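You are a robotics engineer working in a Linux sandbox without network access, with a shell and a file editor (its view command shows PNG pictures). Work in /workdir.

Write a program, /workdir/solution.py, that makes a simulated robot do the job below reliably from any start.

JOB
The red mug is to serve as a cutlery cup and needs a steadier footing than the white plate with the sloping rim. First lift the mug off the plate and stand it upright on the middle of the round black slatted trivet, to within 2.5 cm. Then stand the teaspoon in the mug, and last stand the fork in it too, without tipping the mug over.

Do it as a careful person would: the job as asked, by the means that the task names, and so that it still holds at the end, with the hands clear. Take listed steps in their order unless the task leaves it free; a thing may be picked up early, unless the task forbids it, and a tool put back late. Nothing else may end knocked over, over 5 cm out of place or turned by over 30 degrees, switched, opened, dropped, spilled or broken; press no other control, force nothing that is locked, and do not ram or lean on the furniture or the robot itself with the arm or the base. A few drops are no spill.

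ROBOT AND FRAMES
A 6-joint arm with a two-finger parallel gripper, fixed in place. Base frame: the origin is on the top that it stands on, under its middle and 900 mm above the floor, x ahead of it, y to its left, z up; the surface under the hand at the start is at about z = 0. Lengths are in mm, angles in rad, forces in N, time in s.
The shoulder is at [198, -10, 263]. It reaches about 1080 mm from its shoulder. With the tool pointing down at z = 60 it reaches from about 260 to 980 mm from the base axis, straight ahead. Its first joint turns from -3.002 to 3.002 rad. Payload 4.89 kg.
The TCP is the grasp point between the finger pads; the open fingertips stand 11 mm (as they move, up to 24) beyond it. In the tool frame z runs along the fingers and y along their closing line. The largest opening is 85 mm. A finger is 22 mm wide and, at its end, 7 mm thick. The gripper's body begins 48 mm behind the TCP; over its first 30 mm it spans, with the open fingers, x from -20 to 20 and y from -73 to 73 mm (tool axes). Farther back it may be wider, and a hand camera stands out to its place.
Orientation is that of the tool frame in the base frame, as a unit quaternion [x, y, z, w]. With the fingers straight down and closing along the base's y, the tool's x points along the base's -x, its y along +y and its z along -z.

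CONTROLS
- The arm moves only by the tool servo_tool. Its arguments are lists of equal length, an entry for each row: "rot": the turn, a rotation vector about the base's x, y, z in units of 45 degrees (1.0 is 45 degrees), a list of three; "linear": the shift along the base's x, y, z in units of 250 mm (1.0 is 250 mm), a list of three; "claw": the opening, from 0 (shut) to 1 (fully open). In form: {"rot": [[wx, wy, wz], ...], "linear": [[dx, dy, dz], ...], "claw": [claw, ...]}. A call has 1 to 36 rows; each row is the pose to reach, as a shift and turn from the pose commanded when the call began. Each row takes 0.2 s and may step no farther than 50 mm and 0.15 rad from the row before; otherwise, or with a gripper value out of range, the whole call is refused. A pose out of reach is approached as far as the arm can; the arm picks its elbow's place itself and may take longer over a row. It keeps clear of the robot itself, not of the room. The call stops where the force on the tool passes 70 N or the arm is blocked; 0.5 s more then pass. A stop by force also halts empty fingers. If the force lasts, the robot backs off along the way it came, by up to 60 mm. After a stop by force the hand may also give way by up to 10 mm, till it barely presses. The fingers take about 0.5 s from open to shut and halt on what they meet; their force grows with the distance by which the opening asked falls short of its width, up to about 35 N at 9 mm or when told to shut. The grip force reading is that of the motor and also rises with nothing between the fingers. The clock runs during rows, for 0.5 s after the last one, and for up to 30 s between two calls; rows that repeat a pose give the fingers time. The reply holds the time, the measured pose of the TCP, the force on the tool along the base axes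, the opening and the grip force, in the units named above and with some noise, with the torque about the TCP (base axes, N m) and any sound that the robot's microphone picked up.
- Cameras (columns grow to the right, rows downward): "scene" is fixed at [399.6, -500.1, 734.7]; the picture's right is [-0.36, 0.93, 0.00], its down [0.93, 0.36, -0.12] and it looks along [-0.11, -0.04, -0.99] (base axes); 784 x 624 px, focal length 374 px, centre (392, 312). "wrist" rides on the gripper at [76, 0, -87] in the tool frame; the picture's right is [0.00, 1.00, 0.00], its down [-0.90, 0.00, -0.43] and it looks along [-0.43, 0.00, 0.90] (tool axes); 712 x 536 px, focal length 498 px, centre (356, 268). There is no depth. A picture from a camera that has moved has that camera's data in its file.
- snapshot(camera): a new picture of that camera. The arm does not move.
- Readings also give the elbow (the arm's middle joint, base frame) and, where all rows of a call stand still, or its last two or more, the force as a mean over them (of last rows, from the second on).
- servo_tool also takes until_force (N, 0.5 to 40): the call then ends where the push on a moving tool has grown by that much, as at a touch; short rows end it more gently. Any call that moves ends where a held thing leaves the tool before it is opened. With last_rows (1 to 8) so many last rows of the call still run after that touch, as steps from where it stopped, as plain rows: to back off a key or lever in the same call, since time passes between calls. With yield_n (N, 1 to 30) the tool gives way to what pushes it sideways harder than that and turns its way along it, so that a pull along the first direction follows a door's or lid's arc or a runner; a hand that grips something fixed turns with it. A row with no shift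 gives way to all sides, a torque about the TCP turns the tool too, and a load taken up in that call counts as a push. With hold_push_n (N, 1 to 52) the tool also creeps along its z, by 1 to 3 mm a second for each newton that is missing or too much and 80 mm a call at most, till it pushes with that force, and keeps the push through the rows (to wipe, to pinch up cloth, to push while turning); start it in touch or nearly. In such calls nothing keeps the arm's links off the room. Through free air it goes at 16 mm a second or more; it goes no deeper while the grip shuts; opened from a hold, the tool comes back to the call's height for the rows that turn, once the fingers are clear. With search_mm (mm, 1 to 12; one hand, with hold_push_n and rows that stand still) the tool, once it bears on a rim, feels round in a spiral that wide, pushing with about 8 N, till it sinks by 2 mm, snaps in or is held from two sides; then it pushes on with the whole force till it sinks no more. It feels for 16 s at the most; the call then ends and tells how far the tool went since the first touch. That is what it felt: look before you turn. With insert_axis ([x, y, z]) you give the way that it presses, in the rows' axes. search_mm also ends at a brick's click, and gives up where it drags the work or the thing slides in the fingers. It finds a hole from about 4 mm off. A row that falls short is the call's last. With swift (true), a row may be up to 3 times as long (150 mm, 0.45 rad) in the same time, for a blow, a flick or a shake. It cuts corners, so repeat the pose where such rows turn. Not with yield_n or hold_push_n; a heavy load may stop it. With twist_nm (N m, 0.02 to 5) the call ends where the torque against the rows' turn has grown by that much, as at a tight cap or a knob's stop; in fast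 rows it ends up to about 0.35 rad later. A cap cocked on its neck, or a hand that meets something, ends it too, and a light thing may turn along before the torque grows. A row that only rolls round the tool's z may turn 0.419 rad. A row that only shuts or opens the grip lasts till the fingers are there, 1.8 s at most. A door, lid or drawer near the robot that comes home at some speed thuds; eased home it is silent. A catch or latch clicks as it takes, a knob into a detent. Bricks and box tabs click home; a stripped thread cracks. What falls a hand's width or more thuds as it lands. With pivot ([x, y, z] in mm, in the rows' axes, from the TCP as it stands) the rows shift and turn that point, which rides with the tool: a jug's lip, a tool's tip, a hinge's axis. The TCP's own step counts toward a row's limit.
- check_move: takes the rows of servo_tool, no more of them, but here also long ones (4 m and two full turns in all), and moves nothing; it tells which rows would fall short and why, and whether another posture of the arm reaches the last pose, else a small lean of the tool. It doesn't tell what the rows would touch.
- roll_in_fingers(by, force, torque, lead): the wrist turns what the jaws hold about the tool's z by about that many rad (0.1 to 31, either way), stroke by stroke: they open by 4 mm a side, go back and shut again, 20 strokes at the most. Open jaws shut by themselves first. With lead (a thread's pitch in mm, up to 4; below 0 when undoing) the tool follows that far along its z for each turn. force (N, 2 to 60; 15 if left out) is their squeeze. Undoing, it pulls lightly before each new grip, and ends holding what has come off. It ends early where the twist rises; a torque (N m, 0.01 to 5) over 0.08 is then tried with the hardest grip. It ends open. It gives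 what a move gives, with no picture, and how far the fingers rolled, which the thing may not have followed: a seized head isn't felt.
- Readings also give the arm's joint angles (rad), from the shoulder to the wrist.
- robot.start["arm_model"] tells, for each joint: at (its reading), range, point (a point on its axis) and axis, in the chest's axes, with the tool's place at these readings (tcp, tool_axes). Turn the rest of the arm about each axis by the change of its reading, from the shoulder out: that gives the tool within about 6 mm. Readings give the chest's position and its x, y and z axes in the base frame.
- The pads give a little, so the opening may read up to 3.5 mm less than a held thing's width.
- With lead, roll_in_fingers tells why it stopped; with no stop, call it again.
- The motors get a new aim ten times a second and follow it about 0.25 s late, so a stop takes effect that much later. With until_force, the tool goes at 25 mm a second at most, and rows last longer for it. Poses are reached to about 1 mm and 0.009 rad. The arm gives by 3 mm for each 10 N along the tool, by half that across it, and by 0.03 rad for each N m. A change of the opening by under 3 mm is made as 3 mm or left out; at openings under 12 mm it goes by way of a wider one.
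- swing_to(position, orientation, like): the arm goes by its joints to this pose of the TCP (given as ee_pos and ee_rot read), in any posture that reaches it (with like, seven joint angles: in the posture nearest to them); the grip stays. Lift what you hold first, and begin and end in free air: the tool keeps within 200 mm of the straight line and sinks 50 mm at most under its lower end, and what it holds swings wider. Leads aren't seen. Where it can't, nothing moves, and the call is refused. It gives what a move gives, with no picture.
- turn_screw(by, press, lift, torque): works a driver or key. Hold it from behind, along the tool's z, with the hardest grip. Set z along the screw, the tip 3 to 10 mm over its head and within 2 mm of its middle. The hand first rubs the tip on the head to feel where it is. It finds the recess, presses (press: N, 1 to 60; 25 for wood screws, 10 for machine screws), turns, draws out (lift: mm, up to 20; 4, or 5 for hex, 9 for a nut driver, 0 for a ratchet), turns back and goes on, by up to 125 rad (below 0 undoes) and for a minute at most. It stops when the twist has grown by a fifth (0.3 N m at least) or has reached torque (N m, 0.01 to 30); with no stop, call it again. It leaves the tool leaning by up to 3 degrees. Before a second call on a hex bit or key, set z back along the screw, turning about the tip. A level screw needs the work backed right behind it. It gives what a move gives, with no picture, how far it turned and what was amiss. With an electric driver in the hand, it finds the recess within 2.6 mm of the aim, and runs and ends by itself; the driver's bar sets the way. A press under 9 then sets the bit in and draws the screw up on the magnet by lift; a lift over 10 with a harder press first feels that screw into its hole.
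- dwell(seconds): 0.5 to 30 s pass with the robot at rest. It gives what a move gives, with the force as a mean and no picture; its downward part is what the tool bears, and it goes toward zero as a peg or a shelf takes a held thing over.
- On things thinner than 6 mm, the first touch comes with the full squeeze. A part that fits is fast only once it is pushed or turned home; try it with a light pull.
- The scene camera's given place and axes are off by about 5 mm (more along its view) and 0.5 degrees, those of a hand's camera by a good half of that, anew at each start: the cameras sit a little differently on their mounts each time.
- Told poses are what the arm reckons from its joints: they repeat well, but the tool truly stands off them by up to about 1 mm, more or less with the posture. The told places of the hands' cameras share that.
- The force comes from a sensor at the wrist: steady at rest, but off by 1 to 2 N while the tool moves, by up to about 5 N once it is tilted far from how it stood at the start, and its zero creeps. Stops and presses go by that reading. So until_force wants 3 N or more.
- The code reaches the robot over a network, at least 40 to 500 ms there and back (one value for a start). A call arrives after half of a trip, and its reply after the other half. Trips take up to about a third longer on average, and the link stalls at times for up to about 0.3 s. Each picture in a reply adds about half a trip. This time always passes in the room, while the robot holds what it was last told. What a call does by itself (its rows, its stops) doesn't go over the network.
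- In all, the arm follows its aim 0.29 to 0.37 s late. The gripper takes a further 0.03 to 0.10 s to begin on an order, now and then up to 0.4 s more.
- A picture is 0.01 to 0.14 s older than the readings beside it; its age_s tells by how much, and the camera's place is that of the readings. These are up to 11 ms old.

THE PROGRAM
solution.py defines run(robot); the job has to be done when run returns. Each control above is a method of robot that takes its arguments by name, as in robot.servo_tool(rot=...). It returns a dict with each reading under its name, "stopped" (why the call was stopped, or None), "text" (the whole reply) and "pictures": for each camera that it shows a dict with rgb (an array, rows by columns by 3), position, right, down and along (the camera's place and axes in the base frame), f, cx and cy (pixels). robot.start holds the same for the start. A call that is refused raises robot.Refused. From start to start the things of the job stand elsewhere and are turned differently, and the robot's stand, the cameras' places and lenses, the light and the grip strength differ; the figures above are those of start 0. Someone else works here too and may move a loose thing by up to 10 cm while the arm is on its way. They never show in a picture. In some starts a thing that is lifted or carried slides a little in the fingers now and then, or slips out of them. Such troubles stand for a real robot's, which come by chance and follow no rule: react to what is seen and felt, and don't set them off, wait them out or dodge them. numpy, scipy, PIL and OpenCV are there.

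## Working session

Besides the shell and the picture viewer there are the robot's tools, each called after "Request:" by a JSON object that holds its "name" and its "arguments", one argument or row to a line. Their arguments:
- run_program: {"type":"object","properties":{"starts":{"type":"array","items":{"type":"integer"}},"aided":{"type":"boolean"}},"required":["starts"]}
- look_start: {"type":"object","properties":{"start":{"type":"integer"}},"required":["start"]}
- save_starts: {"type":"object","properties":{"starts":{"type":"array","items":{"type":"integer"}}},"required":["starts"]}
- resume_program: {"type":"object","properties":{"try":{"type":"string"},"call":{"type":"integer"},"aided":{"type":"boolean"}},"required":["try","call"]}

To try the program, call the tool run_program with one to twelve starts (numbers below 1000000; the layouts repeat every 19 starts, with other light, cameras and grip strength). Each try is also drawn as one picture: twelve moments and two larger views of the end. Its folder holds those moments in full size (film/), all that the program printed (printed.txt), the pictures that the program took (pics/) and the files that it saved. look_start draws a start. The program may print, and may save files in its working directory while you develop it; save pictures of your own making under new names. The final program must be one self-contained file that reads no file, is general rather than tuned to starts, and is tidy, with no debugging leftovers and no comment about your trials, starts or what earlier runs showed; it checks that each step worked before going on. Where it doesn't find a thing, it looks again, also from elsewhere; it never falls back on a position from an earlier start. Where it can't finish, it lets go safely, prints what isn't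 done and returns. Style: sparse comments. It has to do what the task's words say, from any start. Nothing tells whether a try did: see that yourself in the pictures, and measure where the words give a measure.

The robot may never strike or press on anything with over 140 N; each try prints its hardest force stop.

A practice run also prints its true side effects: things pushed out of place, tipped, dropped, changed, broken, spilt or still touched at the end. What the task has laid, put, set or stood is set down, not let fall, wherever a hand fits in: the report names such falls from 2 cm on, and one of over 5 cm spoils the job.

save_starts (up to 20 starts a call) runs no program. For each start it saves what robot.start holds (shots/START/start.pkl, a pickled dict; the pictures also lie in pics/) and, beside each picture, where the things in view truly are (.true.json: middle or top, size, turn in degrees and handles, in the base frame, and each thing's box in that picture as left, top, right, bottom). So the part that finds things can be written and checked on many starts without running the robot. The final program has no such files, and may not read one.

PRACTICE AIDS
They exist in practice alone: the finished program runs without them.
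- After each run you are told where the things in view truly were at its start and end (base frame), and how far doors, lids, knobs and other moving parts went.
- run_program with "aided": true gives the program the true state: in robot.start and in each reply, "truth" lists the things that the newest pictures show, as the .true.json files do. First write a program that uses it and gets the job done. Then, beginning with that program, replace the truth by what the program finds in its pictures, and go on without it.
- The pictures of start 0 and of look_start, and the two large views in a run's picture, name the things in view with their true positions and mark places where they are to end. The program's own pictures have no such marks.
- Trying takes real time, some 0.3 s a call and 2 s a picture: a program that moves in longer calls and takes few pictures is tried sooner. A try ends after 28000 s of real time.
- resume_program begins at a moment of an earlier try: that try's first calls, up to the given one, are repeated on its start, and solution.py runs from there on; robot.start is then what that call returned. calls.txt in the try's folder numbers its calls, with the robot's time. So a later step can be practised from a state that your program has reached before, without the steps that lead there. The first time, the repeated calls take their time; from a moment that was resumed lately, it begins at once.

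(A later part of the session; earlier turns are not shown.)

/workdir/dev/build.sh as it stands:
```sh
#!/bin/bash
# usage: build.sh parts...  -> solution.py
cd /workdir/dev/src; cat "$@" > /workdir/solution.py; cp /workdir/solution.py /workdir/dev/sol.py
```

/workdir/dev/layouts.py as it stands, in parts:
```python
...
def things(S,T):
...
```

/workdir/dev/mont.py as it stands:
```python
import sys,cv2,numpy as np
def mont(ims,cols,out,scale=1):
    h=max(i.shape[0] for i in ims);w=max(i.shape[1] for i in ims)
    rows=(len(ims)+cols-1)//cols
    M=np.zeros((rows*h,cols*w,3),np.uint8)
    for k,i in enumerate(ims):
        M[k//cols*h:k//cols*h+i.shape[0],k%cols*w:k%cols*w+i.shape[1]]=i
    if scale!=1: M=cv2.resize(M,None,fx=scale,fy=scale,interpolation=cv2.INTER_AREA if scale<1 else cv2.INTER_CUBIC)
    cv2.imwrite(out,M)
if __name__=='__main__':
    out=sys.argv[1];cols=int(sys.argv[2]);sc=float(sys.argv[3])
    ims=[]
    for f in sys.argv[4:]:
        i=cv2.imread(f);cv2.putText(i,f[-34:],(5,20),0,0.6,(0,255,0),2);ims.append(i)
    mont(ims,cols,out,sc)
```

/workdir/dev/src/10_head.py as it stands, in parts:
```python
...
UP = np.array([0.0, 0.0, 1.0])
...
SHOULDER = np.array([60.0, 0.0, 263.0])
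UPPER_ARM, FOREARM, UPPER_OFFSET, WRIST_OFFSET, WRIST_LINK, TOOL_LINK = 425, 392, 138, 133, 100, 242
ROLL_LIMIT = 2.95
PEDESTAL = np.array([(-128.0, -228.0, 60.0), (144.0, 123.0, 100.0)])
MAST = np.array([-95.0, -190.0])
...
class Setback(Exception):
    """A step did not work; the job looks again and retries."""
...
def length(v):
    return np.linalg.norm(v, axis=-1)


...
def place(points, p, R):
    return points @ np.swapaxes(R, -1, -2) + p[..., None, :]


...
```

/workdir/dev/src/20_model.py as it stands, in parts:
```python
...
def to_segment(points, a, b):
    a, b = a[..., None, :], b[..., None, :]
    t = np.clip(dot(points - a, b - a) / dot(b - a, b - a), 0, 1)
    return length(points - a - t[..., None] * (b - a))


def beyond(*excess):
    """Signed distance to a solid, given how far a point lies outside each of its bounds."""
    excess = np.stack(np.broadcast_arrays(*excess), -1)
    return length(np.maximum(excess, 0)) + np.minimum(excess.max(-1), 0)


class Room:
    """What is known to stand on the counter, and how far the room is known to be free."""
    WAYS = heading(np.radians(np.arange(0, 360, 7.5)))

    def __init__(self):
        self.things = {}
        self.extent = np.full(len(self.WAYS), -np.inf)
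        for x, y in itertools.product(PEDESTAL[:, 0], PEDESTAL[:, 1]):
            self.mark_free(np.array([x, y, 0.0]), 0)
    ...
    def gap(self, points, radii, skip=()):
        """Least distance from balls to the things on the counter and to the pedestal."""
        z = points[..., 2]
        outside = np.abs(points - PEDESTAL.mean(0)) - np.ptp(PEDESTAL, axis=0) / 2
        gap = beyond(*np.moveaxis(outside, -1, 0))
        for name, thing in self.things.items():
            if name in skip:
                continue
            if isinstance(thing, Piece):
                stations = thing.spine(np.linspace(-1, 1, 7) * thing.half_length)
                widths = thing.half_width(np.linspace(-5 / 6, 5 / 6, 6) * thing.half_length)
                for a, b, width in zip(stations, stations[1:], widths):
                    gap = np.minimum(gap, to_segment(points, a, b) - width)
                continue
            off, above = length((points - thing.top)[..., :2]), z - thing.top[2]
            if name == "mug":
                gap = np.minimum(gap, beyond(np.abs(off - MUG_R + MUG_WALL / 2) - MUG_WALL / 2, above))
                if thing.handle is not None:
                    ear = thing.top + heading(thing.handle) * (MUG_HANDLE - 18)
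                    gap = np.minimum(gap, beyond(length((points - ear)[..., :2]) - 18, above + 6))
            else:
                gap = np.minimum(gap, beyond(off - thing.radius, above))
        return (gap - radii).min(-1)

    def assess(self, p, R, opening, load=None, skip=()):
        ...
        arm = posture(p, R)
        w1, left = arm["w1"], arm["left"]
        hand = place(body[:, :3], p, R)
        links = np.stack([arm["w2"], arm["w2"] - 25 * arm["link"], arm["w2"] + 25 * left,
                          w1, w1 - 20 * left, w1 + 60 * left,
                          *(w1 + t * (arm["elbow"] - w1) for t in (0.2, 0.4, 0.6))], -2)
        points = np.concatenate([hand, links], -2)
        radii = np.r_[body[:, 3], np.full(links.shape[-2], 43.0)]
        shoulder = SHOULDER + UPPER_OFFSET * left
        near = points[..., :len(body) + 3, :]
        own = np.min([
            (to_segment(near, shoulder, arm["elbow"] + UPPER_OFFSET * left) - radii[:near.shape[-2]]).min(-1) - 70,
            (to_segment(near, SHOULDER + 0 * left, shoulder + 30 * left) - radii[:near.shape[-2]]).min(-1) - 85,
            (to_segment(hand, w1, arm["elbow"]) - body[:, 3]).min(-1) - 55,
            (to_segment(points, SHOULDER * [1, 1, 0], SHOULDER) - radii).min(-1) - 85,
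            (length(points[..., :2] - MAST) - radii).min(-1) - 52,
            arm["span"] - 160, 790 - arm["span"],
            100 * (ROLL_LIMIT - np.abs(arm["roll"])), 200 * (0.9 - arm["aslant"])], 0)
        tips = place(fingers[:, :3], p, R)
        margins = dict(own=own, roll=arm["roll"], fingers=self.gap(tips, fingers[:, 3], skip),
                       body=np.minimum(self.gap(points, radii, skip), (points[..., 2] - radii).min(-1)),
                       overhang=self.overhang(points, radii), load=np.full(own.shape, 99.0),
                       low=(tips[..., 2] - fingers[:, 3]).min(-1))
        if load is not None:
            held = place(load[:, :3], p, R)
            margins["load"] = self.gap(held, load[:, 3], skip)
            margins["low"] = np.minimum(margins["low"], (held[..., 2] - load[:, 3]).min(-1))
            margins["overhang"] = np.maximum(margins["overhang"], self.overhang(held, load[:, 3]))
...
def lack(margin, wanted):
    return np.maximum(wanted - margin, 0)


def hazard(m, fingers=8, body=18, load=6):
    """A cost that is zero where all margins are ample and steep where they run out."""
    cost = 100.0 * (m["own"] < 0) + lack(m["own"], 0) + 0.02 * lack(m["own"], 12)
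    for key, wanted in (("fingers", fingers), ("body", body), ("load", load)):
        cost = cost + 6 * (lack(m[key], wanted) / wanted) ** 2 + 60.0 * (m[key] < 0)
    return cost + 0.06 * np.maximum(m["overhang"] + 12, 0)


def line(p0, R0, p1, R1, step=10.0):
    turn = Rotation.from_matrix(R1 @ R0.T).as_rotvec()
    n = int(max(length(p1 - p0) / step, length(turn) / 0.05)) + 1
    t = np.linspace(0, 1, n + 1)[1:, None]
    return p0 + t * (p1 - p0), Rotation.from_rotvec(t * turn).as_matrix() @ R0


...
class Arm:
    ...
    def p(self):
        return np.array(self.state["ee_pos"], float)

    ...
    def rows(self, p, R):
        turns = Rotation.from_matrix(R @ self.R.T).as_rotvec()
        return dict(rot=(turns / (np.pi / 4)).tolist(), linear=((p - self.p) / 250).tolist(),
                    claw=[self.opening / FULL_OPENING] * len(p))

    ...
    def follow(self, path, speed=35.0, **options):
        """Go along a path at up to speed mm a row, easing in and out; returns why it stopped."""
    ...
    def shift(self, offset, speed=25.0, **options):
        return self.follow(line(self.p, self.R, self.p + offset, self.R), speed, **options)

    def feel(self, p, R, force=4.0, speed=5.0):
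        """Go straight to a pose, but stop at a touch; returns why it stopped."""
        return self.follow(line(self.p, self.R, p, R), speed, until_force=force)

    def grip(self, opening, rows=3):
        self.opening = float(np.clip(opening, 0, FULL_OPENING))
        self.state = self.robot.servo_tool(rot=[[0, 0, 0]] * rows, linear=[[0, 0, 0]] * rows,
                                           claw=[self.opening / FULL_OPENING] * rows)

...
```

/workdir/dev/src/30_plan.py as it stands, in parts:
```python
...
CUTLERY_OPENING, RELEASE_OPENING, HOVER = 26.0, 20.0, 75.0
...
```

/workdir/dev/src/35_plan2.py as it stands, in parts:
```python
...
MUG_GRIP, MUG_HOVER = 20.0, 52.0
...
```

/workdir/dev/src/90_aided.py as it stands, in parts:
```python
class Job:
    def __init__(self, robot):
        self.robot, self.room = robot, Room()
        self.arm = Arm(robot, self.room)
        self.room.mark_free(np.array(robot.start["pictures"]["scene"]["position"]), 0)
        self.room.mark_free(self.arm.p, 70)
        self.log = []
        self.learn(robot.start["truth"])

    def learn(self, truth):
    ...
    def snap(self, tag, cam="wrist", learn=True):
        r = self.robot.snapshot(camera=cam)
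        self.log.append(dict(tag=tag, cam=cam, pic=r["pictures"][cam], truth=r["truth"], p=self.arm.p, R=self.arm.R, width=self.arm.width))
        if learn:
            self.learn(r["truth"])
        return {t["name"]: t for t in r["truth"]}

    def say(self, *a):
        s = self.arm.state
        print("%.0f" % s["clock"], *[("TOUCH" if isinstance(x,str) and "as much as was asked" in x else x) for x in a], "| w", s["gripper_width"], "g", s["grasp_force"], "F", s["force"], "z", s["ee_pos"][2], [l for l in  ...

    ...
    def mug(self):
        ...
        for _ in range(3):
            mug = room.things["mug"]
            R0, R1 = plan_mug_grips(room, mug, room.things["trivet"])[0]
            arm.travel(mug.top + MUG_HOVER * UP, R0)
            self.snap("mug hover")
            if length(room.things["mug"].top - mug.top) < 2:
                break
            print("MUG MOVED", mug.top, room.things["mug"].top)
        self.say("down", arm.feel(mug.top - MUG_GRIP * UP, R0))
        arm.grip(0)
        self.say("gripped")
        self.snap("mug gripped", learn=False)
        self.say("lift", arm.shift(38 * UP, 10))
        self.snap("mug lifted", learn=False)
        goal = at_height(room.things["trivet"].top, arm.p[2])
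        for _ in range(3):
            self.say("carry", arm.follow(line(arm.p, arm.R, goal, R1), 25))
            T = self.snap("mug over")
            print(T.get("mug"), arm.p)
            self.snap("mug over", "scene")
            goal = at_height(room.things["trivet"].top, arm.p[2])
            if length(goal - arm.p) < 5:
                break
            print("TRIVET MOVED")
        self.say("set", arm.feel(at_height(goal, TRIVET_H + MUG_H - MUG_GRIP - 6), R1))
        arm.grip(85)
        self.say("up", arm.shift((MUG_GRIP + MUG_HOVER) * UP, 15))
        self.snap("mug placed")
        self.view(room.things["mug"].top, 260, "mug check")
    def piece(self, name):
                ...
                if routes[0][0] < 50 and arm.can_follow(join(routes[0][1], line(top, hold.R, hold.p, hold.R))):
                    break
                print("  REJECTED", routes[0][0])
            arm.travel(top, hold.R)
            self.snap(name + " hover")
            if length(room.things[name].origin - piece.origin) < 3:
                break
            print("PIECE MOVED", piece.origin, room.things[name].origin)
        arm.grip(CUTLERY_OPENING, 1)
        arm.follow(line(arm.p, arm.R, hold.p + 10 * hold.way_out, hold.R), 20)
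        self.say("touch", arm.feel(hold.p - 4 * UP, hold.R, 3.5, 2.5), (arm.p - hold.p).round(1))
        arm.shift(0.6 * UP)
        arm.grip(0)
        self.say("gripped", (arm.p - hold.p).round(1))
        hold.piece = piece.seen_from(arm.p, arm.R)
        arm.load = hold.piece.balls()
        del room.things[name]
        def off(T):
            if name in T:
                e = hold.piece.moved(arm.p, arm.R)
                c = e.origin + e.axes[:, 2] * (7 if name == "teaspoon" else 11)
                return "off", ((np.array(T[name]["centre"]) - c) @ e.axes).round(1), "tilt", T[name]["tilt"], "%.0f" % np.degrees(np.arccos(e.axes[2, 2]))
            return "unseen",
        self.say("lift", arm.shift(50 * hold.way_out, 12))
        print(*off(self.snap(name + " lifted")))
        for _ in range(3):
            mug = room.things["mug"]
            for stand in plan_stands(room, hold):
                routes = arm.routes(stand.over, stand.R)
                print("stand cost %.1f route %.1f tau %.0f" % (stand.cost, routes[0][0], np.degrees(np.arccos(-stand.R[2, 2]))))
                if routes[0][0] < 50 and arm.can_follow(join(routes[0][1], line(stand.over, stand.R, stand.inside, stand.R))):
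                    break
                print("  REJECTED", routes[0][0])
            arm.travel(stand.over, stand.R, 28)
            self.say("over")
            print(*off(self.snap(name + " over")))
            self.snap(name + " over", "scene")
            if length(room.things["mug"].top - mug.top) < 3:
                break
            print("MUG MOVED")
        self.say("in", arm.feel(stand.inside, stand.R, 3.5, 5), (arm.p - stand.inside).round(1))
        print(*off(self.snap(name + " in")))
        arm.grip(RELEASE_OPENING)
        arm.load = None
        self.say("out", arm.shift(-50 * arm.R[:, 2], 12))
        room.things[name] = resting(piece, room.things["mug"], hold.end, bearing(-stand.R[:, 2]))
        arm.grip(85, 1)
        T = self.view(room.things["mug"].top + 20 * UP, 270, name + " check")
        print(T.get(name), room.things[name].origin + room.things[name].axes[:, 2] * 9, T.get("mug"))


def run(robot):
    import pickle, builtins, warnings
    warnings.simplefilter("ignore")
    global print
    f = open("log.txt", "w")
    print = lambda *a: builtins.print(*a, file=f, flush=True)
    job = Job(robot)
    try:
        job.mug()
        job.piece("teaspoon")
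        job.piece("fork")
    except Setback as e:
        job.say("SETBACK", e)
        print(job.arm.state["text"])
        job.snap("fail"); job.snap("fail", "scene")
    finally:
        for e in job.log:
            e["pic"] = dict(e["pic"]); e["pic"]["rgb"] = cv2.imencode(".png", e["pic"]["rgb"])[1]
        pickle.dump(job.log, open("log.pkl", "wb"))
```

```bash
cd /workdir/dev/src; python3 - <<'E'
s=open('20_model.py').read()
a=s.index('        shoulder = SHOULDER + UPPER_OFFSET * left'); b=s.index('        tips = place(fingers')
s=s[:a]+'''        shoulder = SHOULDER + UPPER_OFFSET * left
        outer = slice(len(body) + 3)
        own = np.min([
            (to_segment(points, shoulder, arm["elbow"] + UPPER_OFFSET * left) - radii)[..., outer].min(-1) - 78,
            (to_segment(points, SHOULDER, shoulder + 20 * left) - radii)[..., outer].min(-1) - 84,
            (to_segment(hand, w1, arm["elbow"]) - body[:, 3]).min(-1) - 60,
            (to_segment(points, SHOULDER * [1, 1, 0], SHOULDER) - radii).min(-1) - 98,
            (length(points[..., :2] - MAST) - radii).min(-1) - 41,
            (to_pedestal(points) - radii).min(-1) - 5,
            arm["span"] - 152, 800 - arm["span"],
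            150 * (ROLL_LIMIT - np.abs(arm["roll"])), 300 * (0.92 - arm["aslant"])], 0)
'''+s[b:]
s=s.replace('''        outside = np.abs(points - PEDESTAL.mean(0)) - np.ptp(PEDESTAL, axis=0) / 2
        gap = beyond(*np.moveaxis(outside, -1, 0))
''','''        gap = to_pedestal(points)
''').replace('''class Room:''','''def to_pedestal(points):
    outside = np.abs(points - PEDESTAL.mean(0)) - np.ptp(PEDESTAL, axis=0) / 2
    return beyond(*np.moveaxis(outside, -1, 0))


class Room:''').replace('0.02 * lack(m["own"], 12)','0.05 * lack(m["own"], 20)')
open('20_model.py','w').write(s)
s=open('10_head.py').read().replace('ROLL_LIMIT = 2.95','ROLL_LIMIT = 3.0'); open('10_head.py','w').write(s)
s=open('90_aided.py').read()
s=s.replace('''        job.mug()
        job.piece("teaspoon")
        job.piece("fork")
''','''        for step in (job.mug, lambda: job.piece("teaspoon"), lambda: job.piece("fork")):
            for k in range(4):
                try:
                    step()
                    break
                except Setback as e:
                    job.say("RETRY", e, job.arm.p)
                    job.arm.load = None
                    job.arm.grip(85)
                    job.snap("fail"); print([t for t in job.snap("fail", "scene").values() if t["name"] in ("mug", "fork", "teaspoon")])
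                    job.arm.shift(UP * max(5, 150 - job.arm.p[2]))
''')
s=s.replace('''        self.say("lift", arm.shift(50 * hold.way_out, 12))
''','''        self.say("lift", arm.shift(50 * hold.way_out, 12))
        room.things["old"] = piece
        if arm.width < 1:
            room.things[name] = room.things.pop("old")
            raise Setback("empty")
        del room.things["old"]
        self.lost = (name, piece)
''').replace('''                    job.arm.load = None
''','''                    job.arm.load = None
                    if job.lost: job.room.things[job.lost[0]] = job.lost[1]
                    job.lost = None
''').replace("        self.log = []\n","        self.log = []\n        self.lost = None\n").replace("        arm.load = None\n        self.say(\"out\"","        arm.load = self.lost = None\n        self.say(\"out\"")
s=s.replace('''        self.snap("mug lifted", learn=False)
''','''        print(self.snap("mug lifted", learn=False).get("mug"))
        if abs(arm.width - 77) > 3: raise Setback("no mug")
''').replace('''            print(T.get("mug"), arm.p)
''','''            print(T.get("mug"), arm.p)
            if abs(arm.width - 77) > 3: raise Setback("mug lost")
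''').replace('''        self.say("down", arm.feel(mug.top - MUG_GRIP * UP, R0))
''','''        self.say("down", arm.feel(mug.top - MUG_GRIP * UP, R0))
        self.snap("mug low")
        if length(room.things["mug"].top - mug.top) > 3: raise Setback("mug moved late")
''').replace('''        self.say("touch", arm.feel''','''        self.snap(name + " low")
        if length(room.things[name].origin - piece.origin) > 3: raise Setback("moved late")
        self.say("touch", arm.feel''').replace('''        arm.grip(CUTLERY_OPENING, 1)
        arm.follow(line(arm.p, arm.R, hold.p + 10 * hold.way_out, hold.R), 20)
''','''        arm.opening = 40
        arm.follow(line(arm.p, arm.R, hold.p + 16 * hold.way_out, hold.R), 20)
''').replace('''        self.say("touch", arm.feel''','''        arm.grip(CUTLERY_OPENING, 1)
        self.say("touch", arm.feel''')
open('90_aided.py','w').write(s)
E
cd ..; ./build.sh 10_head.py 20_model.py 30_plan.py 35_plan2.py 90_aided.py
```

```text
(no output)
```

Request:
{"name": "run_program", "arguments": {
  "starts": [2,6,18,5,8,9,10,11,12,13,14,16],
  "aided": true
}}

```text
start 2: the program ran to its end; ended at 118 s after 87 calls; force stops 0; side effects: none; picture: runs/008_start2/film.png
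truly, at the start (base frame, mm): mug middle [419.0, -88.0, 54.0], turned -180.0 degrees; trivet middle [575.0, 197.0, 9.0], turned 123.0 degrees; teaspoon middle [286.0, 217.0, 7.0], turned -99.0 degrees; clean mug top [437.0, -88.0, 13.0], turned -180.0 degrees; fork middle [242.0, 28.0, 11.0], turned 91.0 degrees; dinner plate middle [440.0, -80.0, 13.0], turned 180.0 degrees
truly, at the end (base frame, mm): mug middle [557.0, 197.0, 66.0], turned 179.0 degrees; trivet middle [575.0, 197.0, 9.0], turned 123.0 degrees; teaspoon middle [579.0, 207.0, 84.0], turned -104.0 degrees; clean mug top [574.0, 196.0, 25.0], turned 179.0 degrees; fork middle [552.0, 182.0, 105.0], turned -129.0 degrees; dinner plate middle [440.0, -80.0, 13.0], turned -180.0 degrees

start 6: the program ran to its end; ended at 157 s after 103 calls; force stops 0; side effects: none; picture: runs/008_start6/film.png
truly, at the start (base frame, mm): mug middle [538.0, -201.0, 54.0], turned -180.0 degrees; trivet middle [639.0, 53.0, 9.0], turned -10.0 degrees; teaspoon middle [397.0, -12.0, 7.0], turned -164.0 degrees; clean mug top [556.0, -201.0, 13.0], turned -180.0 degrees; fork middle [245.0, -187.0, 11.0], turned -53.0 degrees; egg cup middle [350.0, -344.0, 31.0], turned 180.0 degrees; dinner plate middle [570.0, -224.0, 13.0], turned 180.0 degrees
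truly, at the end (base frame, mm): mug middle [622.0, 52.0, 66.0], turned -180.0 degrees; trivet middle [639.0, 53.0, 9.0], turned -10.0 degrees; teaspoon middle [649.0, 65.0, 84.0], turned -172.0 degrees; clean mug top [640.0, 52.0, 25.0], turned -180.0 degrees; fork middle [659.0, 64.0, 109.0], turned 51.0 degrees; dinner plate middle [570.0, -224.0, 13.0], turned -180.0 degrees

start 18: the program ran to its end; ended at 265 s after 207 calls; force stops 0; side effects: none; picture: runs/008_start18/film.png
truly, at the start (base frame, mm): mug middle [42.0, -484.0, 54.0], turned 90.0 degrees; trivet middle [298.0, -616.0, 9.0], turned 89.0 degrees; teaspoon middle [265.0, -291.0, 7.0], turned -125.0 degrees; fork middle [50.0, -269.0, 11.0], turned -15.0 degrees; dinner plate middle [20.0, -482.0, 13.0], turned 90.0 degrees; egg cup middle [-100.0, -262.0, 31.0], turned 90.0 degrees
truly, at the end (base frame, mm): mug middle [298.0, -600.0, 66.0], turned 90.0 degrees; trivet middle [298.0, -616.0, 9.0], turned 89.0 degrees; teaspoon middle [274.0, -187.0, 7.0], turned -125.0 degrees; clean mug top [298.0, -618.0, 25.0], turned 90.0 degrees; fork middle [154.0, -471.0, 2.0], turned -91.0 degrees; egg cup middle [-100.0, -262.0, 31.0], turned 90.0 degrees; dinner plate middle [20.0, -482.0, 13.0], turned 90.0 degrees

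start 5: the program ran to its end; ended at 133 s after 97 calls; force stops 0; side effects: none; picture: runs/008_start5/film.png
truly, at the start (base frame, mm): mug middle [611.0, -202.0, 54.0], turned -180.0 degrees; trivet middle [684.0, 93.0, 9.0], turned -138.0 degrees; teaspoon middle [395.0, 145.0, 7.0], turned -115.0 degrees; clean mug top [629.0, -202.0, 13.0], turned -180.0 degrees; fork middle [382.0, -59.0, 11.0], turned 62.0 degrees
truly, at the end (base frame, mm): mug middle [666.0, 92.0, 66.0], turned -180.0 degrees; trivet middle [684.0, 93.0, 9.0], turned -138.0 degrees; teaspoon middle [691.0, 102.0, 83.0], turned -90.0 degrees; clean mug top [684.0, 92.0, 25.0], turned -180.0 degrees; fork middle [686.0, 116.0, 110.0], turned 59.0 degrees; dinner plate middle [663.0, -180.0, 13.0], turned -180.0 degrees

start 8: the program ran to its end; ended at 114 s after 83 calls; force stops 0; side effects: none; picture: runs/008_start8/film.png
truly, at the start (base frame, mm): mug middle [664.0, -161.0, 54.0], turned -180.0 degrees; trivet middle [747.0, 91.0, 9.0], turned -155.0 degrees; teaspoon middle [423.0, 59.0, 7.0], turned 163.0 degrees; clean mug top [682.0, -161.0, 13.0], turned -180.0 degrees; fork middle [388.0, -103.0, 11.0], turned 115.0 degrees; egg cup middle [476.0, -300.0, 31.0], turned 180.0 degrees; dinner plate middle [696.0, -180.0, 13.0], turned 180.0 degrees
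truly, at the end (base frame, mm): mug middle [729.0, 91.0, 66.0], turned -180.0 degrees; trivet middle [747.0, 91.0, 9.0], turned -155.0 degrees; teaspoon middle [757.0, 95.0, 83.0], turned 165.0 degrees; clean mug top [747.0, 91.0, 25.0], turned -180.0 degrees; fork middle [768.0, 89.0, 109.0], turned 17.0 degrees; dinner plate middle [696.0, -180.0, 13.0], turned 180.0 degrees

start 9: the program ran to its end; ended at 181 s after 116 calls; force stops 0; side effects: none; picture: runs/008_start9/film.png
truly, at the start (base frame, mm): mug middle [530.0, -144.0, 54.0], turned -180.0 degrees; trivet middle [661.0, 160.0, 9.0], turned 116.0 degrees; teaspoon middle [412.0, 168.0, 7.0], turned -162.0 degrees; clean mug top [548.0, -144.0, 13.0], turned -180.0 degrees; fork middle [317.0, 26.0, 11.0], turned -12.0 degrees; dinner plate middle [565.0, -130.0, 13.0], turned 180.0 degrees; egg cup middle [345.0, -250.0, 31.0], turned 180.0 degrees
truly, at the end (base frame, mm): mug middle [643.0, 159.0, 66.0], turned -180.0 degrees; trivet middle [661.0, 160.0, 9.0], turned 116.0 degrees; teaspoon middle [671.0, 153.0, 83.0], turned -177.0 degrees; clean mug top [661.0, 159.0, 25.0], turned -180.0 degrees; fork middle [686.0, 159.0, 110.0], turned -32.0 degrees; dinner plate middle [565.0, -130.0, 13.0], turned 180.0 degrees

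start 10: the program ran to its end; ended at 110 s after 84 calls; force stops 1, the hardest at 70 N; side effects: none; picture: runs/008_start10/film.png
truly, at the start (base frame, mm): mug middle [498.0, -255.0, 54.0], turned -180.0 degrees; trivet middle [514.0, 54.0, 9.0], turned -77.0 degrees; teaspoon middle [350.0, 50.0, 7.0], turned -90.0 degrees; clean mug top [516.0, -255.0, 13.0], turned -180.0 degrees; fork middle [267.0, -34.0, 11.0], turned -69.0 degrees; dinner plate middle [520.0, -230.0, 13.0], turned 180.0 degrees
truly, at the end (base frame, mm): mug middle [496.0, 53.0, 66.0], turned 180.0 degrees; trivet middle [514.0, 54.0, 9.0], turned -77.0 degrees; teaspoon middle [518.0, 62.0, 83.0], turned -130.0 degrees; clean mug top [514.0, 53.0, 25.0], turned 180.0 degrees; fork middle [533.0, 70.0, 110.0], turned 76.0 degrees; dinner plate middle [520.0, -230.0, 13.0], turned 180.0 degrees

start 11: the program ran to its end; ended at 116 s after 91 calls; force stops 0; side effects: none; picture: runs/008_start11/film.png
truly, at the start (base frame, mm): mug middle [668.0, -55.0, 54.0], turned 180.0 degrees; trivet middle [738.0, 211.0, 9.0], turned -55.0 degrees; teaspoon middle [377.0, 245.0, 7.0], turned 123.0 degrees; clean mug top [686.0, -55.0, 13.0], turned 180.0 degrees; fork middle [407.0, 30.0, 11.0], turned -137.0 degrees
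truly, at the end (base frame, mm): mug middle [719.0, 210.0, 66.0], turned -179.0 degrees; trivet middle [738.0, 211.0, 9.0], turned -55.0 degrees; teaspoon middle [745.0, 206.0, 82.0], turned 159.0 degrees; fork middle [767.0, 211.0, 110.0], turned -23.0 degrees; dinner plate middle [715.0, -80.0, 13.0], turned 180.0 degrees

start 12: the program ran to its end; ended at 147 s after 104 calls; force stops 0; side effects: none; picture: runs/008_start12/film.png
truly, at the start (base frame, mm): mug middle [532.0, -231.0, 54.0], turned -180.0 degrees; trivet middle [752.0, 87.0, 9.0], turned 91.0 degrees; teaspoon middle [365.0, 41.0, 7.0], turned -129.0 degrees; clean mug top [550.0, -231.0, 13.0], turned -180.0 degrees; fork middle [305.0, -106.0, 11.0], turned -24.0 degrees; dinner plate middle [589.0, -230.0, 13.0], turned -180.0 degrees; egg cup middle [369.0, -350.0, 31.0], turned 180.0 degrees
truly, at the end (base frame, mm): mug middle [733.0, 86.0, 66.0], turned -179.0 degrees; trivet middle [752.0, 87.0, 9.0], turned 91.0 degrees; teaspoon middle [754.0, 91.0, 84.0], turned 34.0 degrees; clean mug top [751.0, 87.0, 25.0], turned -179.0 degrees; fork middle [778.0, 90.0, 105.0], turned 27.0 degrees

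start 13: the program ran to its end; ended at 132 s after 85 calls; force stops 0; side effects: none; picture: runs/008_start13/film.png
truly, at the start (base frame, mm): mug middle [548.0, -256.0, 54.0], turned -180.0 degrees; trivet middle [734.0, 39.0, 9.0], turned -5.0 degrees; teaspoon middle [378.0, -23.0, 7.0], turned 174.0 degrees; clean mug top [566.0, -256.0, 13.0], turned -180.0 degrees; fork middle [298.0, -225.0, 11.0], turned -82.0 degrees; egg cup middle [364.0, -350.0, 31.0], turned 180.0 degrees; dinner plate middle [584.0, -230.0, 13.0], turned 180.0 degrees
truly, at the end (base frame, mm): mug middle [716.0, 39.0, 66.0], turned 180.0 degrees; trivet middle [734.0, 39.0, 9.0], turned -5.0 degrees; teaspoon middle [744.0, 35.0, 83.0], turned -168.0 degrees; clean mug top [734.0, 39.0, 25.0], turned 180.0 degrees; fork middle [758.0, 44.0, 110.0], turned -17.0 degrees; dinner plate middle [584.0, -230.0, 13.0], turned -180.0 degrees

start 14: the program ran to its end; ended at 168 s after 97 calls; force stops 0; side effects: none; picture: runs/008_start14/film.png
truly, at the start (base frame, mm): mug middle [560.0, -200.0, 54.0], turned -180.0 degrees; trivet middle [702.0, 99.0, 9.0], turned 124.0 degrees; teaspoon middle [374.0, 68.0, 7.0], turned -97.0 degrees; clean mug top [578.0, -200.0, 13.0], turned -180.0 degrees; fork middle [256.0, -169.0, 11.0], turned -63.0 degrees; dinner plate middle [572.0, -180.0, 13.0], turned 180.0 degrees; egg cup middle [352.0, -300.0, 31.0], turned 180.0 degrees
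truly, at the end (base frame, mm): mug middle [684.0, 99.0, 66.0], turned 180.0 degrees; trivet middle [702.0, 99.0, 9.0], turned 124.0 degrees; teaspoon middle [710.0, 106.0, 83.0], turned -106.0 degrees; clean mug top [702.0, 99.0, 25.0], turned 180.0 degrees; fork middle [709.0, 121.0, 110.0], turned 43.0 degrees; dinner plate middle [572.0, -180.0, 13.0], turned 180.0 degrees

start 16: the program ran to its end; ended at 112 s after 83 calls; force stops 0; side effects: none; picture: runs/008_start16/film.png
truly, at the start (base frame, mm): mug middle [266.0, -440.0, 54.0], turned 136.0 degrees; trivet middle [567.0, -318.0, 9.0], turned -129.0 degrees; teaspoon middle [339.0, -71.0, 7.0], turned -24.0 degrees; clean mug top [279.0, -453.0, 13.0], turned 136.0 degrees; fork middle [233.0, -233.0, 11.0], turned -135.0 degrees
truly, at the end (base frame, mm): mug middle [553.0, -306.0, 66.0], turned 136.0 degrees; trivet middle [567.0, -318.0, 9.0], turned -129.0 degrees; teaspoon middle [571.0, -322.0, 84.0], turned -68.0 degrees; clean mug top [566.0, -319.0, 25.0], turned 136.0 degrees; fork middle [566.0, -345.0, 105.0], turned -74.0 degrees; dinner plate middle [304.0, -417.0, 13.0], turned 135.0 degrees
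```

```bash
cd /workdir; cat > dev/short.sh <<'E'
sed -E "s/\.0\b//g; s/'size': \[[^]]*\], //g; s/, 'handles': \[\[[^]]*\]\]//g; s/; the commanded pose[^|[]*//; s/'//g; s/ \[\]$//; s/F \[[^]]*\]//; s/name: //g; s/centre: //g; s/foot_top_z/z/g" "$@" | cut -c1-230
E
grep -E "RETRY|left the|MOVED|failed" runs/008_*/log.txt | sed 's/runs.008_start//; s/.log.txt//' | bash dev/short.sh | cut -c1-150; grep -c REJ runs/008_*/log.txt | tr '\n' ' ' | sed 's/runs.008_start//g; s/.log.txt//g'; echo; echo == 10;  bash dev/short.sh runs/008_start10/log.txt | tail -n 14;  echo == 18; bash dev/short.sh runs/008_start18/log.txt | tail -n +8 | grep -vE "^stand|^off" | head -50
```

```text
11:MUG MOVED [686.5 -55.  101. ] [734.49718236 -97.67713048 101.        ]
12:48 RETRY moved late [383.9  65.   42. ] | w 40 g 0.1  z 42
14:109 RETRY moved late [ 259.4 -176.3   42.3] | w 39.5 g 0  z 42.3
18:47 RETRY moved late [ 256.9 -302.7   42.2] | w 40 g 0.1  z 42.2
18:76 RETRY no clear way [ 252.6 -220.7   77.2] | w 6 g 39  z 77.2
18:108 lift stopped in row 7: the held thing left the tool| w 0 g 32.8  z 72.9
18:108 RETRY empty [ 257.7 -214.1   72.9] | w 0 g 32.8  z 72.9
18:138 RETRY no clear way [ 258.4 -207.3   77. ] | w 6 g 38.9  z 77
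18:174 RETRY stopped in row 14: the held thing left the tool[ 211.2 -472.8  220.3] | w 0 g 32.6  z 220.3 [heard: thud]
18:202 RETRY empty [  58.3 -278.4   80.9] | w 0 g 32.4  z 80.9
18:view failed no clear way
18:view failed no clear way
18:view failed no clear way
18:view failed no clear way
18:232 RETRY empty [  57.9 -278.6   81.2] | w 0 g 29.1  z 81.2
18:view failed no clear way
18:view failed no clear way
18:view failed no clear way
18:view failed no clear way
18:260 RETRY empty [  58.2 -278.8   81.1] | w 0 g 33  z 81.1
2:MUG MOVED [437.5 -88.  101. ] [458.49718236 -65.32286952 101.        ]
5:43 RETRY moved late [407.5 173.5  42.3] | w 40.1 g 0.1  z 42.3
6:105 lift stopped in row 7: the held thing left the tool| w 0 g 30.2  z 76.5
6:105 RETRY empty [ 250.  -193.3   76.5] | w 0 g 30.2  z 76.5
9:20 lift stopped in row 6: the held thing left the tool| w 0 g 21.4  z 124.6
9:20 RETRY no mug [ 550.3 -146.   124.6] | w 0 g 21.4  z 124.6
9:76 RETRY moved late [441.6 177.2  41.5] | w 40 g 0  z 41.5
10:0 11:5 12:6 13:2 14:0 16:0 18:23 2:0 5:0 6:1 8:0 9:0 
== 10
61 out None | w 19.6 g 0  z 163.4
{teaspoon, [525, 63, 85], yaw: -135, tilt: 61, z: [20, 150]} [518.5138289   57.0138289   83.34496732] {mug, [496, 53, 66], yaw: 180, tilt: 0, z: [18, 113]}
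fork end -1 s 6 tilt 28 roll 0 side -1 cost 3.9
81 touch stopped in row 8: the force on the tool passed its limit at 70 N (the readings are from after the stop)[ 0.5 -1.1  0.1] | w 25.6 g 0  z 26.3
84 gripped [ 0.6 -1.4  0.5] | w 7.1 g 33.9  z 26.7
86 lift None | w 7.1 g 33.7  z 76.6
off [-0.3  0.8  0.1] tilt 0 0
stand cost 3.3 route 0.9 tau 45
96 over | w 7.1 g 33.5  z 245.7
off [-1.2  0.1  0.6] tilt 73 73
101 in None [-0.5 -1.1  0.3] | w 7.1 g 33.3  z 138.8
off [-1.1  0.1 -0.2] tilt 73 73
104 out None | w 20 g 0.2  z 173.5
{fork, [533, 70, 110], yaw: 76, tilt: 57, z: [22, 198]} [521.4336199   78.87662175 102.28985479] {mug, [496, 53, 66], yaw: 180, tilt: 0, z: [18, 113]}
== 18
29 up None | w 85.3 g 0.1  z 170.5
teaspoon end -1 s 12 tilt 28 roll 0 side 1 cost 2
47 RETRY moved late [ 256.9 -302.7   42.2] | w 40 g 0.1  z 42.2
[{mug, [298, -600, 66], yaw: 90, tilt: 0, z: [18, 113]}, {teaspoon, [262, -207, 7], yaw: -125, tilt: 18, z: [-4, 19]}, {fork, [50, -269, 11], yaw: -15, tilt: 0, z: [0, 22]}]
teaspoon end -1 s 12 tilt 28 roll 0 side 1 cost 1.7
71 touch TOUCH [ 0.1 -0.8  0. ] | w 26.5 g 0.5  z 26.2
74 gripped [ 0.1 -0.6  1.1] | w 6 g 38.6  z 27.3
76 lift None | w 6 g 39  z 77.2
  REJECTED 1.6337973446222664
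  REJECTED 1.5839876415014444
  REJECTED 1.5045980591635557
  REJECTED 1.5520252905203742
  REJECTED 1.6737224777285573
  REJECTED 1.5045980591635557
  REJECTED 1.6337973446222664
  REJECTED 1.5839876415014444
76 RETRY no clear way [ 252.6 -220.7   77.2] | w 6 g 39  z 77.2
[{mug, [298, -600, 66], yaw: 90, tilt: 0, z: [18, 113]}, {teaspoon, [267, -201, 7], yaw: -124, tilt: 13, z: [-3, 18]}, {fork, [50, -269, 11], yaw: -15, tilt: 0, z: [0, 22]}]
teaspoon end -1 s 12 tilt 28 roll -0 side 1 cost 1.8
104 touch TOUCH [-0.2 -0.7  0.4] | w 26 g 0.1  z 26.6
106 gripped [-0.3 -0.7  0.9] | w 6 g 38.9  z 27.1
108 lift stopped in row 7: the held thing left the tool| w 0 g 32.8  z 72.9
108 RETRY empty [ 257.7 -214.1   72.9] | w 0 g 32.8  z 72.9
[{mug, [298, -600, 66], yaw: 90, tilt: 0, z: [18, 113]}, {teaspoon, [268, -194, 7], yaw: -125, tilt: 18, z: [-4, 19]}, {fork, [50, -269, 11], yaw: -15, tilt: 0, z: [0, 22]}]
teaspoon end -1 s 12 tilt 28 roll 0 side 1 cost 1.7
132 touch TOUCH [-0.2 -0.2  0.2] | w 26 g 0  z 26.4
136 gripped [-0.2 -0.2  0.7] | w 6 g 38.3  z 26.9
138 lift None | w 6 g 38.9  z 77
  REJECTED 1.95431213654502
  REJECTED 1.8189295782177008
  REJECTED 2.0136460759749046
  REJECTED 1.7078221275528693
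  REJECTED 2.048505600734739
  REJECTED 2.0136460759749046
  REJECTED 1.95431213654502
  REJECTED 1.8189295782177008
138 RETRY no clear way [ 258.4 -207.3   77. ] | w 6 g 38.9  z 77
[{mug, [298, -600, 66], yaw: 90, tilt: 0, z: [18, 113]}, {teaspoon, [274, -187, 7], yaw: -125, tilt: 13, z: [-3, 18]}, {fork, [50, -269, 11], yaw: -15, tilt: 0, z: [0, 22]}]
fork end -1 s 6 tilt 20 roll 19 side 1 cost 4.3
  REJECTED 109.8734026825371
fork end -1 s 6 tilt 20 roll 19 side 1 cost 4.3
  REJECTED 108.42868429284317
fork end -1 s 6 tilt 28 roll 18 side 1 cost 4.5
  REJECTED 101.36466103594115
fork end -1 s 6 tilt 28 roll 18 side 1 cost 4.5
  REJECTED 1.1889430764565312
fork end -1 s 6 tilt 20 roll 19 side -1 cost 4.6
  REJECTED 109.77026927732416
fork end -1 s 6 tilt 20 roll 19 side -1 cost 4.6
  REJECTED 108.20871762645152
```

```bash
cd /workdir; grep -E " (7[4-9]|8[0-4])\.[0-9] s" runs/008_start10/calls.txt; echo; grep -E " (7[4-6])\.[0-9] s" runs/008_start18/calls.txt | head -5;  bash dev/short.sh runs/008_start9/log.txt | head -8;  bash dev/short.sh runs/008_start18/log.txt | grep -B9 -A2 "^174 RETRY"; ls runs/008_start10/pics | grep png | tail -9; python3 dev/mont.py dev/a.png 3 0.7 $(ls runs/008_start10/pics/*wrist.png | tail -n 6 | head -2) runs/008_start10/film/08*
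```

```text
61 75.4 s servo_tool
62 75.5 s snapshot
63 77.2 s servo_tool
64 77.3 s snapshot
65 78.4 s servo_tool
66 80.8 s servo_tool
67 82.1 s servo_tool
68 83.6 s servo_tool

54 75.8 s servo_tool
55 75.9 s snapshot
56 76.6 s check_move
57 76.9 s check_move
15 down None | w 85.2 g 0  z 81.3
17 gripped | w 77.2 g 25.9  z 81.5
20 lift stopped in row 6: the held thing left the tool| w 0 g 21.4  z 124.6
{mug, [530, -111, 54], yaw: -180, tilt: 0, z: [6, 101]}
20 RETRY no mug [ 550.3 -146.   124.6] | w 0 g 21.4  z 124.6
[{mug, [530, -112, 54], yaw: -180, tilt: 0, z: [6, 101]}, {teaspoon, [412, 168, 7], yaw: -162, tilt: 0, z: [0, 14]}, {fork, [317, 26, 11], yaw: -12, tilt: 0, z: [0, 22]}]
42 down None | w 85.2 g 0.1  z 80.8
44 gripped | w 77.2 g 25.7  z 81.1
  REJECTED 108.20871762645152
fork end -1 s 6 tilt 28 roll 18 side -1 cost 4.8
  REJECTED 101.316193754174
fork end -1 s 6 tilt 28 roll 18 side -1 cost 4.8
164 touch TOUCH [ 1.4 -1.2 -0.6] | w 26 g 0.2  z 30.9
167 gripped [ 1.4 -1.2  0.6] | w 6.5 g 39.8  z 32.1
169 lift None | w 6.5 g 39.6  z 72.9
off [0.4 0.6 0.2] tilt 0 0
stand cost 0.5 route 1.3 tau 31
174 RETRY stopped in row 14: the held thing left the tool[ 211.2 -472.8  220.3] | w 0 g 32.6  z 220.3 [heard: thud]
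[{mug, [298, -600, 66], yaw: 90, tilt: 0, z: [18, 113]}, {teaspoon, [274, -187, 7], yaw: -125, tilt: 13, z: [-3, 18]}, {fork, [154, -471, 2], yaw: -91, tilt: 175, z: [-18, 22]}]
fork end -1 s 6 tilt 20 roll 19 side 1 cost 4.3
065_wrist.png
070_wrist.png
075_wrist.png
077_wrist.png
084_wrist.png
091_wrist.png
092_scene.png
095_wrist.png
102_wrist.png
```

View /workdir/dev/a.png

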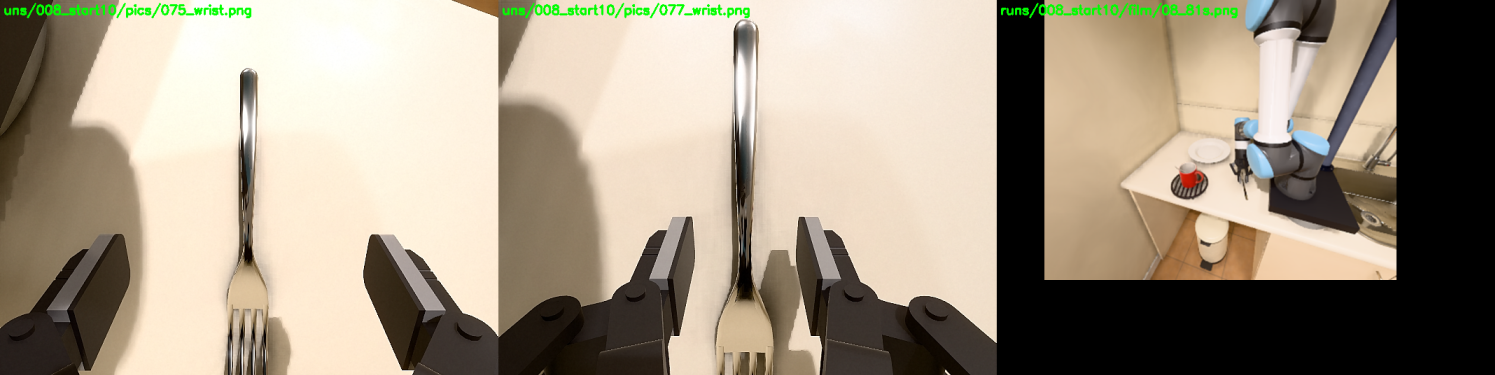

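```bash
cd /workdir/dev/src; cat > 92_touch.py <<'E'
def run(robot):
    room=Room(); arm=Arm(robot,room); arm.opening=26
    p0,R=arm.p,arm.R
    for sp,f in ((2.5,3.5),(2.5,3.5),(2.5,3.5),(2.5,3.5),(5,3.5),(5,3.5),(5,3.5),(1.2,3.5),(1.2,3.5),(1.2,3.5),(.7,3),(.7,3),(.7,3)):
        t=arm.state['clock']
        s=arm.feel(p0-(20 if sp>2 else 19)*UP,R,f,sp)
        print(sp,str(s)[8:60],(arm.p-p0).round(1),arm.state['force'],round(arm.state['clock']-t,1))
        arm.follow(line(arm.p,arm.R,p0-(0 if sp>2 else 11)*UP,R),10)
E
cd ..; ./build.sh 10_head.py 20_model.py 92_touch.py
```

```text
(no output)
```

Request:
{"name": "resume_program", "arguments": {
  "try": "runs/008_start10",
  "call": 65,
  "aided": true
}}

```text
start 10: the program ran to its end; ended at 127 s after 26 calls; force stops 0; side effects: none; picture: runs/009_start10/film.png
truly, at the start (base frame, mm): mug middle [498.0, -255.0, 54.0], turned -180.0 degrees; trivet middle [514.0, 54.0, 9.0], turned -77.0 degrees; teaspoon middle [350.0, 50.0, 7.0], turned -90.0 degrees; clean mug top [516.0, -255.0, 13.0], turned -180.0 degrees; fork middle [267.0, -34.0, 11.0], turned -69.0 degrees; dinner plate middle [520.0, -230.0, 13.0], turned 180.0 degrees
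truly, at the end (base frame, mm): mug middle [496.0, 53.0, 66.0], turned 180.0 degrees; trivet middle [514.0, 54.0, 9.0], turned -77.0 degrees; teaspoon middle [525.0, 63.0, 85.0], turned -135.0 degrees; fork middle [267.0, -34.0, 11.0], turned -69.0 degrees; dinner plate middle [520.0, -230.0, 13.0], turned 180.0 degrees
2.5 in row 9: the force on the tool changed by as much a [  0.3  -0.3 -15.7] [-1.0, 0.8, 0.4] 2.5
2.5 in row 9: the force on the tool changed by as much a [ -0.1   0.1 -15.8] [-1.4, 1.3, 0.2] 2.4
2.5 in row 9: the force on the tool changed by as much a [ -0.2   0.3 -15.5] [-2.1, 1.0, 0.6] 2.5
2.5 in row 8: the force on the tool changed by as much a [ -0.1  -0.4 -15.8] [-0.8, 1.4, 0.0] 2.3
5 in row 5: the force on the tool changed by as much a [ -0.5   0.5 -15.7] [-0.7, 1.2, 1.3] 1.8
5 in row 5: the force on the tool changed by as much a [  0.5  -0.2 -15.6] [-1.4, 1.0, 0.5] 1.8
5 in row 4: the force on the tool changed by as much a [ -0.7  -0.4 -15.7] [-0.9, 1.3, 1.4] 1.6
1.2 in row 16: the force on the tool changed by as much  [  0.2  -0.1 -15.8] [-1.7, 1.0, 0.2] 3.8
1.2 in row 6: the force on the tool changed by as much a [  0.5   0.  -15.7] [-2.1, 0.5, 0.3] 1.8
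1.2 in row 6: the force on the tool changed by as much a [  0.    0.8 -15.6] [-1.9, 1.6, 0.9] 1.8
0.7 in row 9: the force on the tool changed by as much a [ -0.2  -0.6 -15.5] [-1.6, 1.4, 0.4] 2.4
0.7 in row 10: the force on the tool changed by as much  [ -0.5  -0.2 -16. ] [-1.3, 0.7, 0.7] 2.5
0.7 in row 10: the force on the tool changed by as much  [  0.5   0.3 -15.6] [-2.0, 0.9, 1.2] 2.6
```

```bash
cd /workdir/dev/src; cat > 92_touch.py <<'E'
def run(robot):
    room=Room(); arm=Arm(robot,room); arm.opening=26
    p0,R=arm.p,arm.R
    for extra in (0,3):
      for sp,d in ((2.5,17),(2.5,18),(2.5,19),(2.5,19.9),(2.5,19.9),(5,17),(5,18),(5,19),(5,19.9)):
        n=int(np.ceil(d/sp)); t=np.r_[np.arange(1,n+1)/n,np.ones(extra)][:,None]
        P=arm.p+t*(p0-d*UP-arm.p)
        arm.state=robot.servo_tool(**arm.rows(P,np.array([R]*len(P))),until_force=3.5)
        print(extra,sp,d,n,str(arm.state['stopped'])[8:55],(arm.p-p0).round(1)[2],arm.state['force'][2])
        arm.follow(line(arm.p,arm.R,p0,R),10)
E
cd ..; ./build.sh 10_head.py 20_model.py 92_touch.py
```

```text
(no output)
```

Request:
{"name": "resume_program", "arguments": {
  "try": "runs/008_start10",
  "call": 65,
  "aided": true
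}}

```text
start 10: the program ran to its end; ended at 143 s after 36 calls; force stops 0; side effects: none; picture: runs/010_start10/film.png
truly, at the start (base frame, mm): mug middle [498.0, -255.0, 54.0], turned -180.0 degrees; trivet middle [514.0, 54.0, 9.0], turned -77.0 degrees; teaspoon middle [350.0, 50.0, 7.0], turned -90.0 degrees; clean mug top [516.0, -255.0, 13.0], turned -180.0 degrees; fork middle [267.0, -34.0, 11.0], turned -69.0 degrees; dinner plate middle [520.0, -230.0, 13.0], turned 180.0 degrees
truly, at the end (base frame, mm): mug middle [496.0, 53.0, 66.0], turned 180.0 degrees; trivet middle [514.0, 54.0, 9.0], turned -77.0 degrees; teaspoon middle [525.0, 63.0, 85.0], turned -135.0 degrees; fork middle [267.0, -34.0, 11.0], turned -69.0 degrees; dinner plate middle [520.0, -230.0, 13.0], turned 180.0 degrees
0 2.5 17 7 in row 7: the force on the tool changed by as m -15.7 0.0
0 2.5 18 8 in row 8: the force on the tool changed by as m -15.8 -0.4
0 2.5 19 8 in row 8: the force on the tool changed by as m -15.5 0.7
0 2.5 19.9 8 in row 8: the force on the tool changed by as m -15.8 0.2
0 2.5 19.9 8 in row 8: the force on the tool changed by as m -15.7 1.0
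0 5 17 4 in row 4: the force on the tool changed by as m -15.6 -0.6
0 5 18 4 in row 4: the force on the tool changed by as m -15.7 0.0
0 5 19 4 in row 4: the force on the tool changed by as m -15.6 0.6
0 5 19.9 4 in row 4: the force on the tool changed by as m -15.7 2.0
3 2.5 17 7 in row 9: the force on the tool changed by as m -15.7 0.6
3 2.5 18 8 in row 9: the force on the tool changed by as m -15.7 0.3
3 2.5 19 8 in row 9: the force on the tool changed by as m -15.7 0.3
3 2.5 19.9 8 in row 9: the force on the tool changed by as m -15.8 1.4
3 2.5 19.9 8 in row 9: the force on the tool changed by as m -15.9 0.8
3 5 17 4 in row 6: the force on the tool changed by as m -15.8 0.8
3 5 18 4 in row 6: the force on the tool changed by as m -15.8 0.0
3 5 19 4 in row 6: the force on the tool changed by as m -15.7 1.3
3 5 19.9 4 in row 5: the force on the tool changed by as m -15.6 -0.1
```

```bash
cd /workdir; grep -E "^off" runs/008_*/log.txt | sed 's/runs.008_start//; s/.log.txt:off//' | python3 -c "
import sys,re
for l in sys.stdin:
    v=[float(x) for x in re.findall(r'-?\d+\.?\d*',l)]
    if max(map(abs,v[1:4]))>2 or (len(v)>5 and abs(v[4]-v[5])>2.5): print(l.strip())
"; grep -E "^[0-9]+ (in|set|down) " runs/008_*/log.txt | grep -v None | sed 's/runs.008_start//; s/.log.txt//' | bash dev/short.sh | cut -c1-60 | tr '\n' ';'
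cat > dev/data.py <<'E'
import pickle,glob,cv2,numpy as np,re
def load(run):
    L=pickle.load(open(f'/workdir/runs/{run}/log.pkl','rb'))
    for e in L:
        if e['pic']['rgb'].ndim<3: e['pic']['rgb']=cv2.imdecode(e['pic']['rgb'],1)
        e['T']={t['name']:t for t in e['truth']}; e['run']=run
    return L
def runs(pat='00[68]'): return sorted(p.split('/')[-2] for p in glob.glob(f'/workdir/runs/{pat}_start*/log.pkl'))
E
cd dev; python3 - <<'E'
from data import *; from mont import mont
L=load('008_start18'); ims=[]
for i,e in enumerate(L):
    if i in (10,13,15,23,24) or (i>30 and e['tag'] in('fork hover','fork low') and len(ims)<7) or (i>38 and e['tag']=='fail' and len(ims)<8):
        im=e['pic']['rgb'][:536,:712,::-1].copy(); cv2.putText(im,f"{i} {e['tag']}",(5,25),0,1,(0,255,0),2); ims.append(im)
mont(ims,4,'a.png',.6)
E
```

```text
10 [-0.2  0.4  0.5] tilt 3 0
12 [0.5 0.8 3.7] tilt 11 1
12 [-0.   0.9  4.6] tilt 57 57
12 [0.1 1.1 4.7] tilt 57 57
12 [-0.2 -0.4  0.3] tilt 3 0
12 [-1.9 -0.5 -0.3] tilt 70 73
12 [-1.2 -0.1  0.1] tilt 70 73
13 [-0.5  0.1  0.6] tilt 3 0
16 [ 0.2 -0.   0.7] tilt 3 0
18 [0.4 0.2 4.1] tilt 12 0
18 [0.4 0.1 3.9] tilt 9 0
2 [-0.2  0.6  0.4] tilt 3 0
5 [-0.1  0.1  4.8] tilt 17 0
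5 [0.8 0.6 4.8] tilt 67 65
5 [-0.1  0.1  4.6] tilt 67 65
6 [-3.9 -0.7 -0.8] tilt 67 65
6 [-4.  -0.6 -1.3] tilt 67 65
6 [-2.  -0.2 -1.8] tilt 68 73
6 [-2.3 -1.  -1.7] tilt 68 74
9 [-0.1  0.2  4.5] tilt 16 0
9 [-0.1  1.1  4.1] tilt 67 65
9 [-0.8  0.1  4.6] tilt 67 65
9 [-1.9  0.9 -0.3] tilt 69 73
10:20 set TOUCH | w 77.1 g 33.9  z 92.6;11:24 set TOUCH | w 77.2 g 36.6  z 93.7;12:26 set TOUCH | w 77.1 g 42.5  z 93.2;13:29 set TOUCH | w 77.2 g 40.4  z 93.1;14:29 set TOUCH | w 77.1 g 25.6  z 93.6;16:22 set TOUCH | w 77.2 g 23  z 93.3;18:25 set TOUCH | w 77.2 g 40.6  z 98;2:24 set TOUCH | w 77.2 g 30.6  z 93;5:22 set TOUCH | w 77.1 g 20.6  z 93.5;6:27 set TOUCH | w 77.2 g 41.2  z 93.5;8:25 set TOUCH | w 77.3 g 42.5  z 93.5;9:55 set TOUCH | w 77.2 g 25.5  z 92.7;
```

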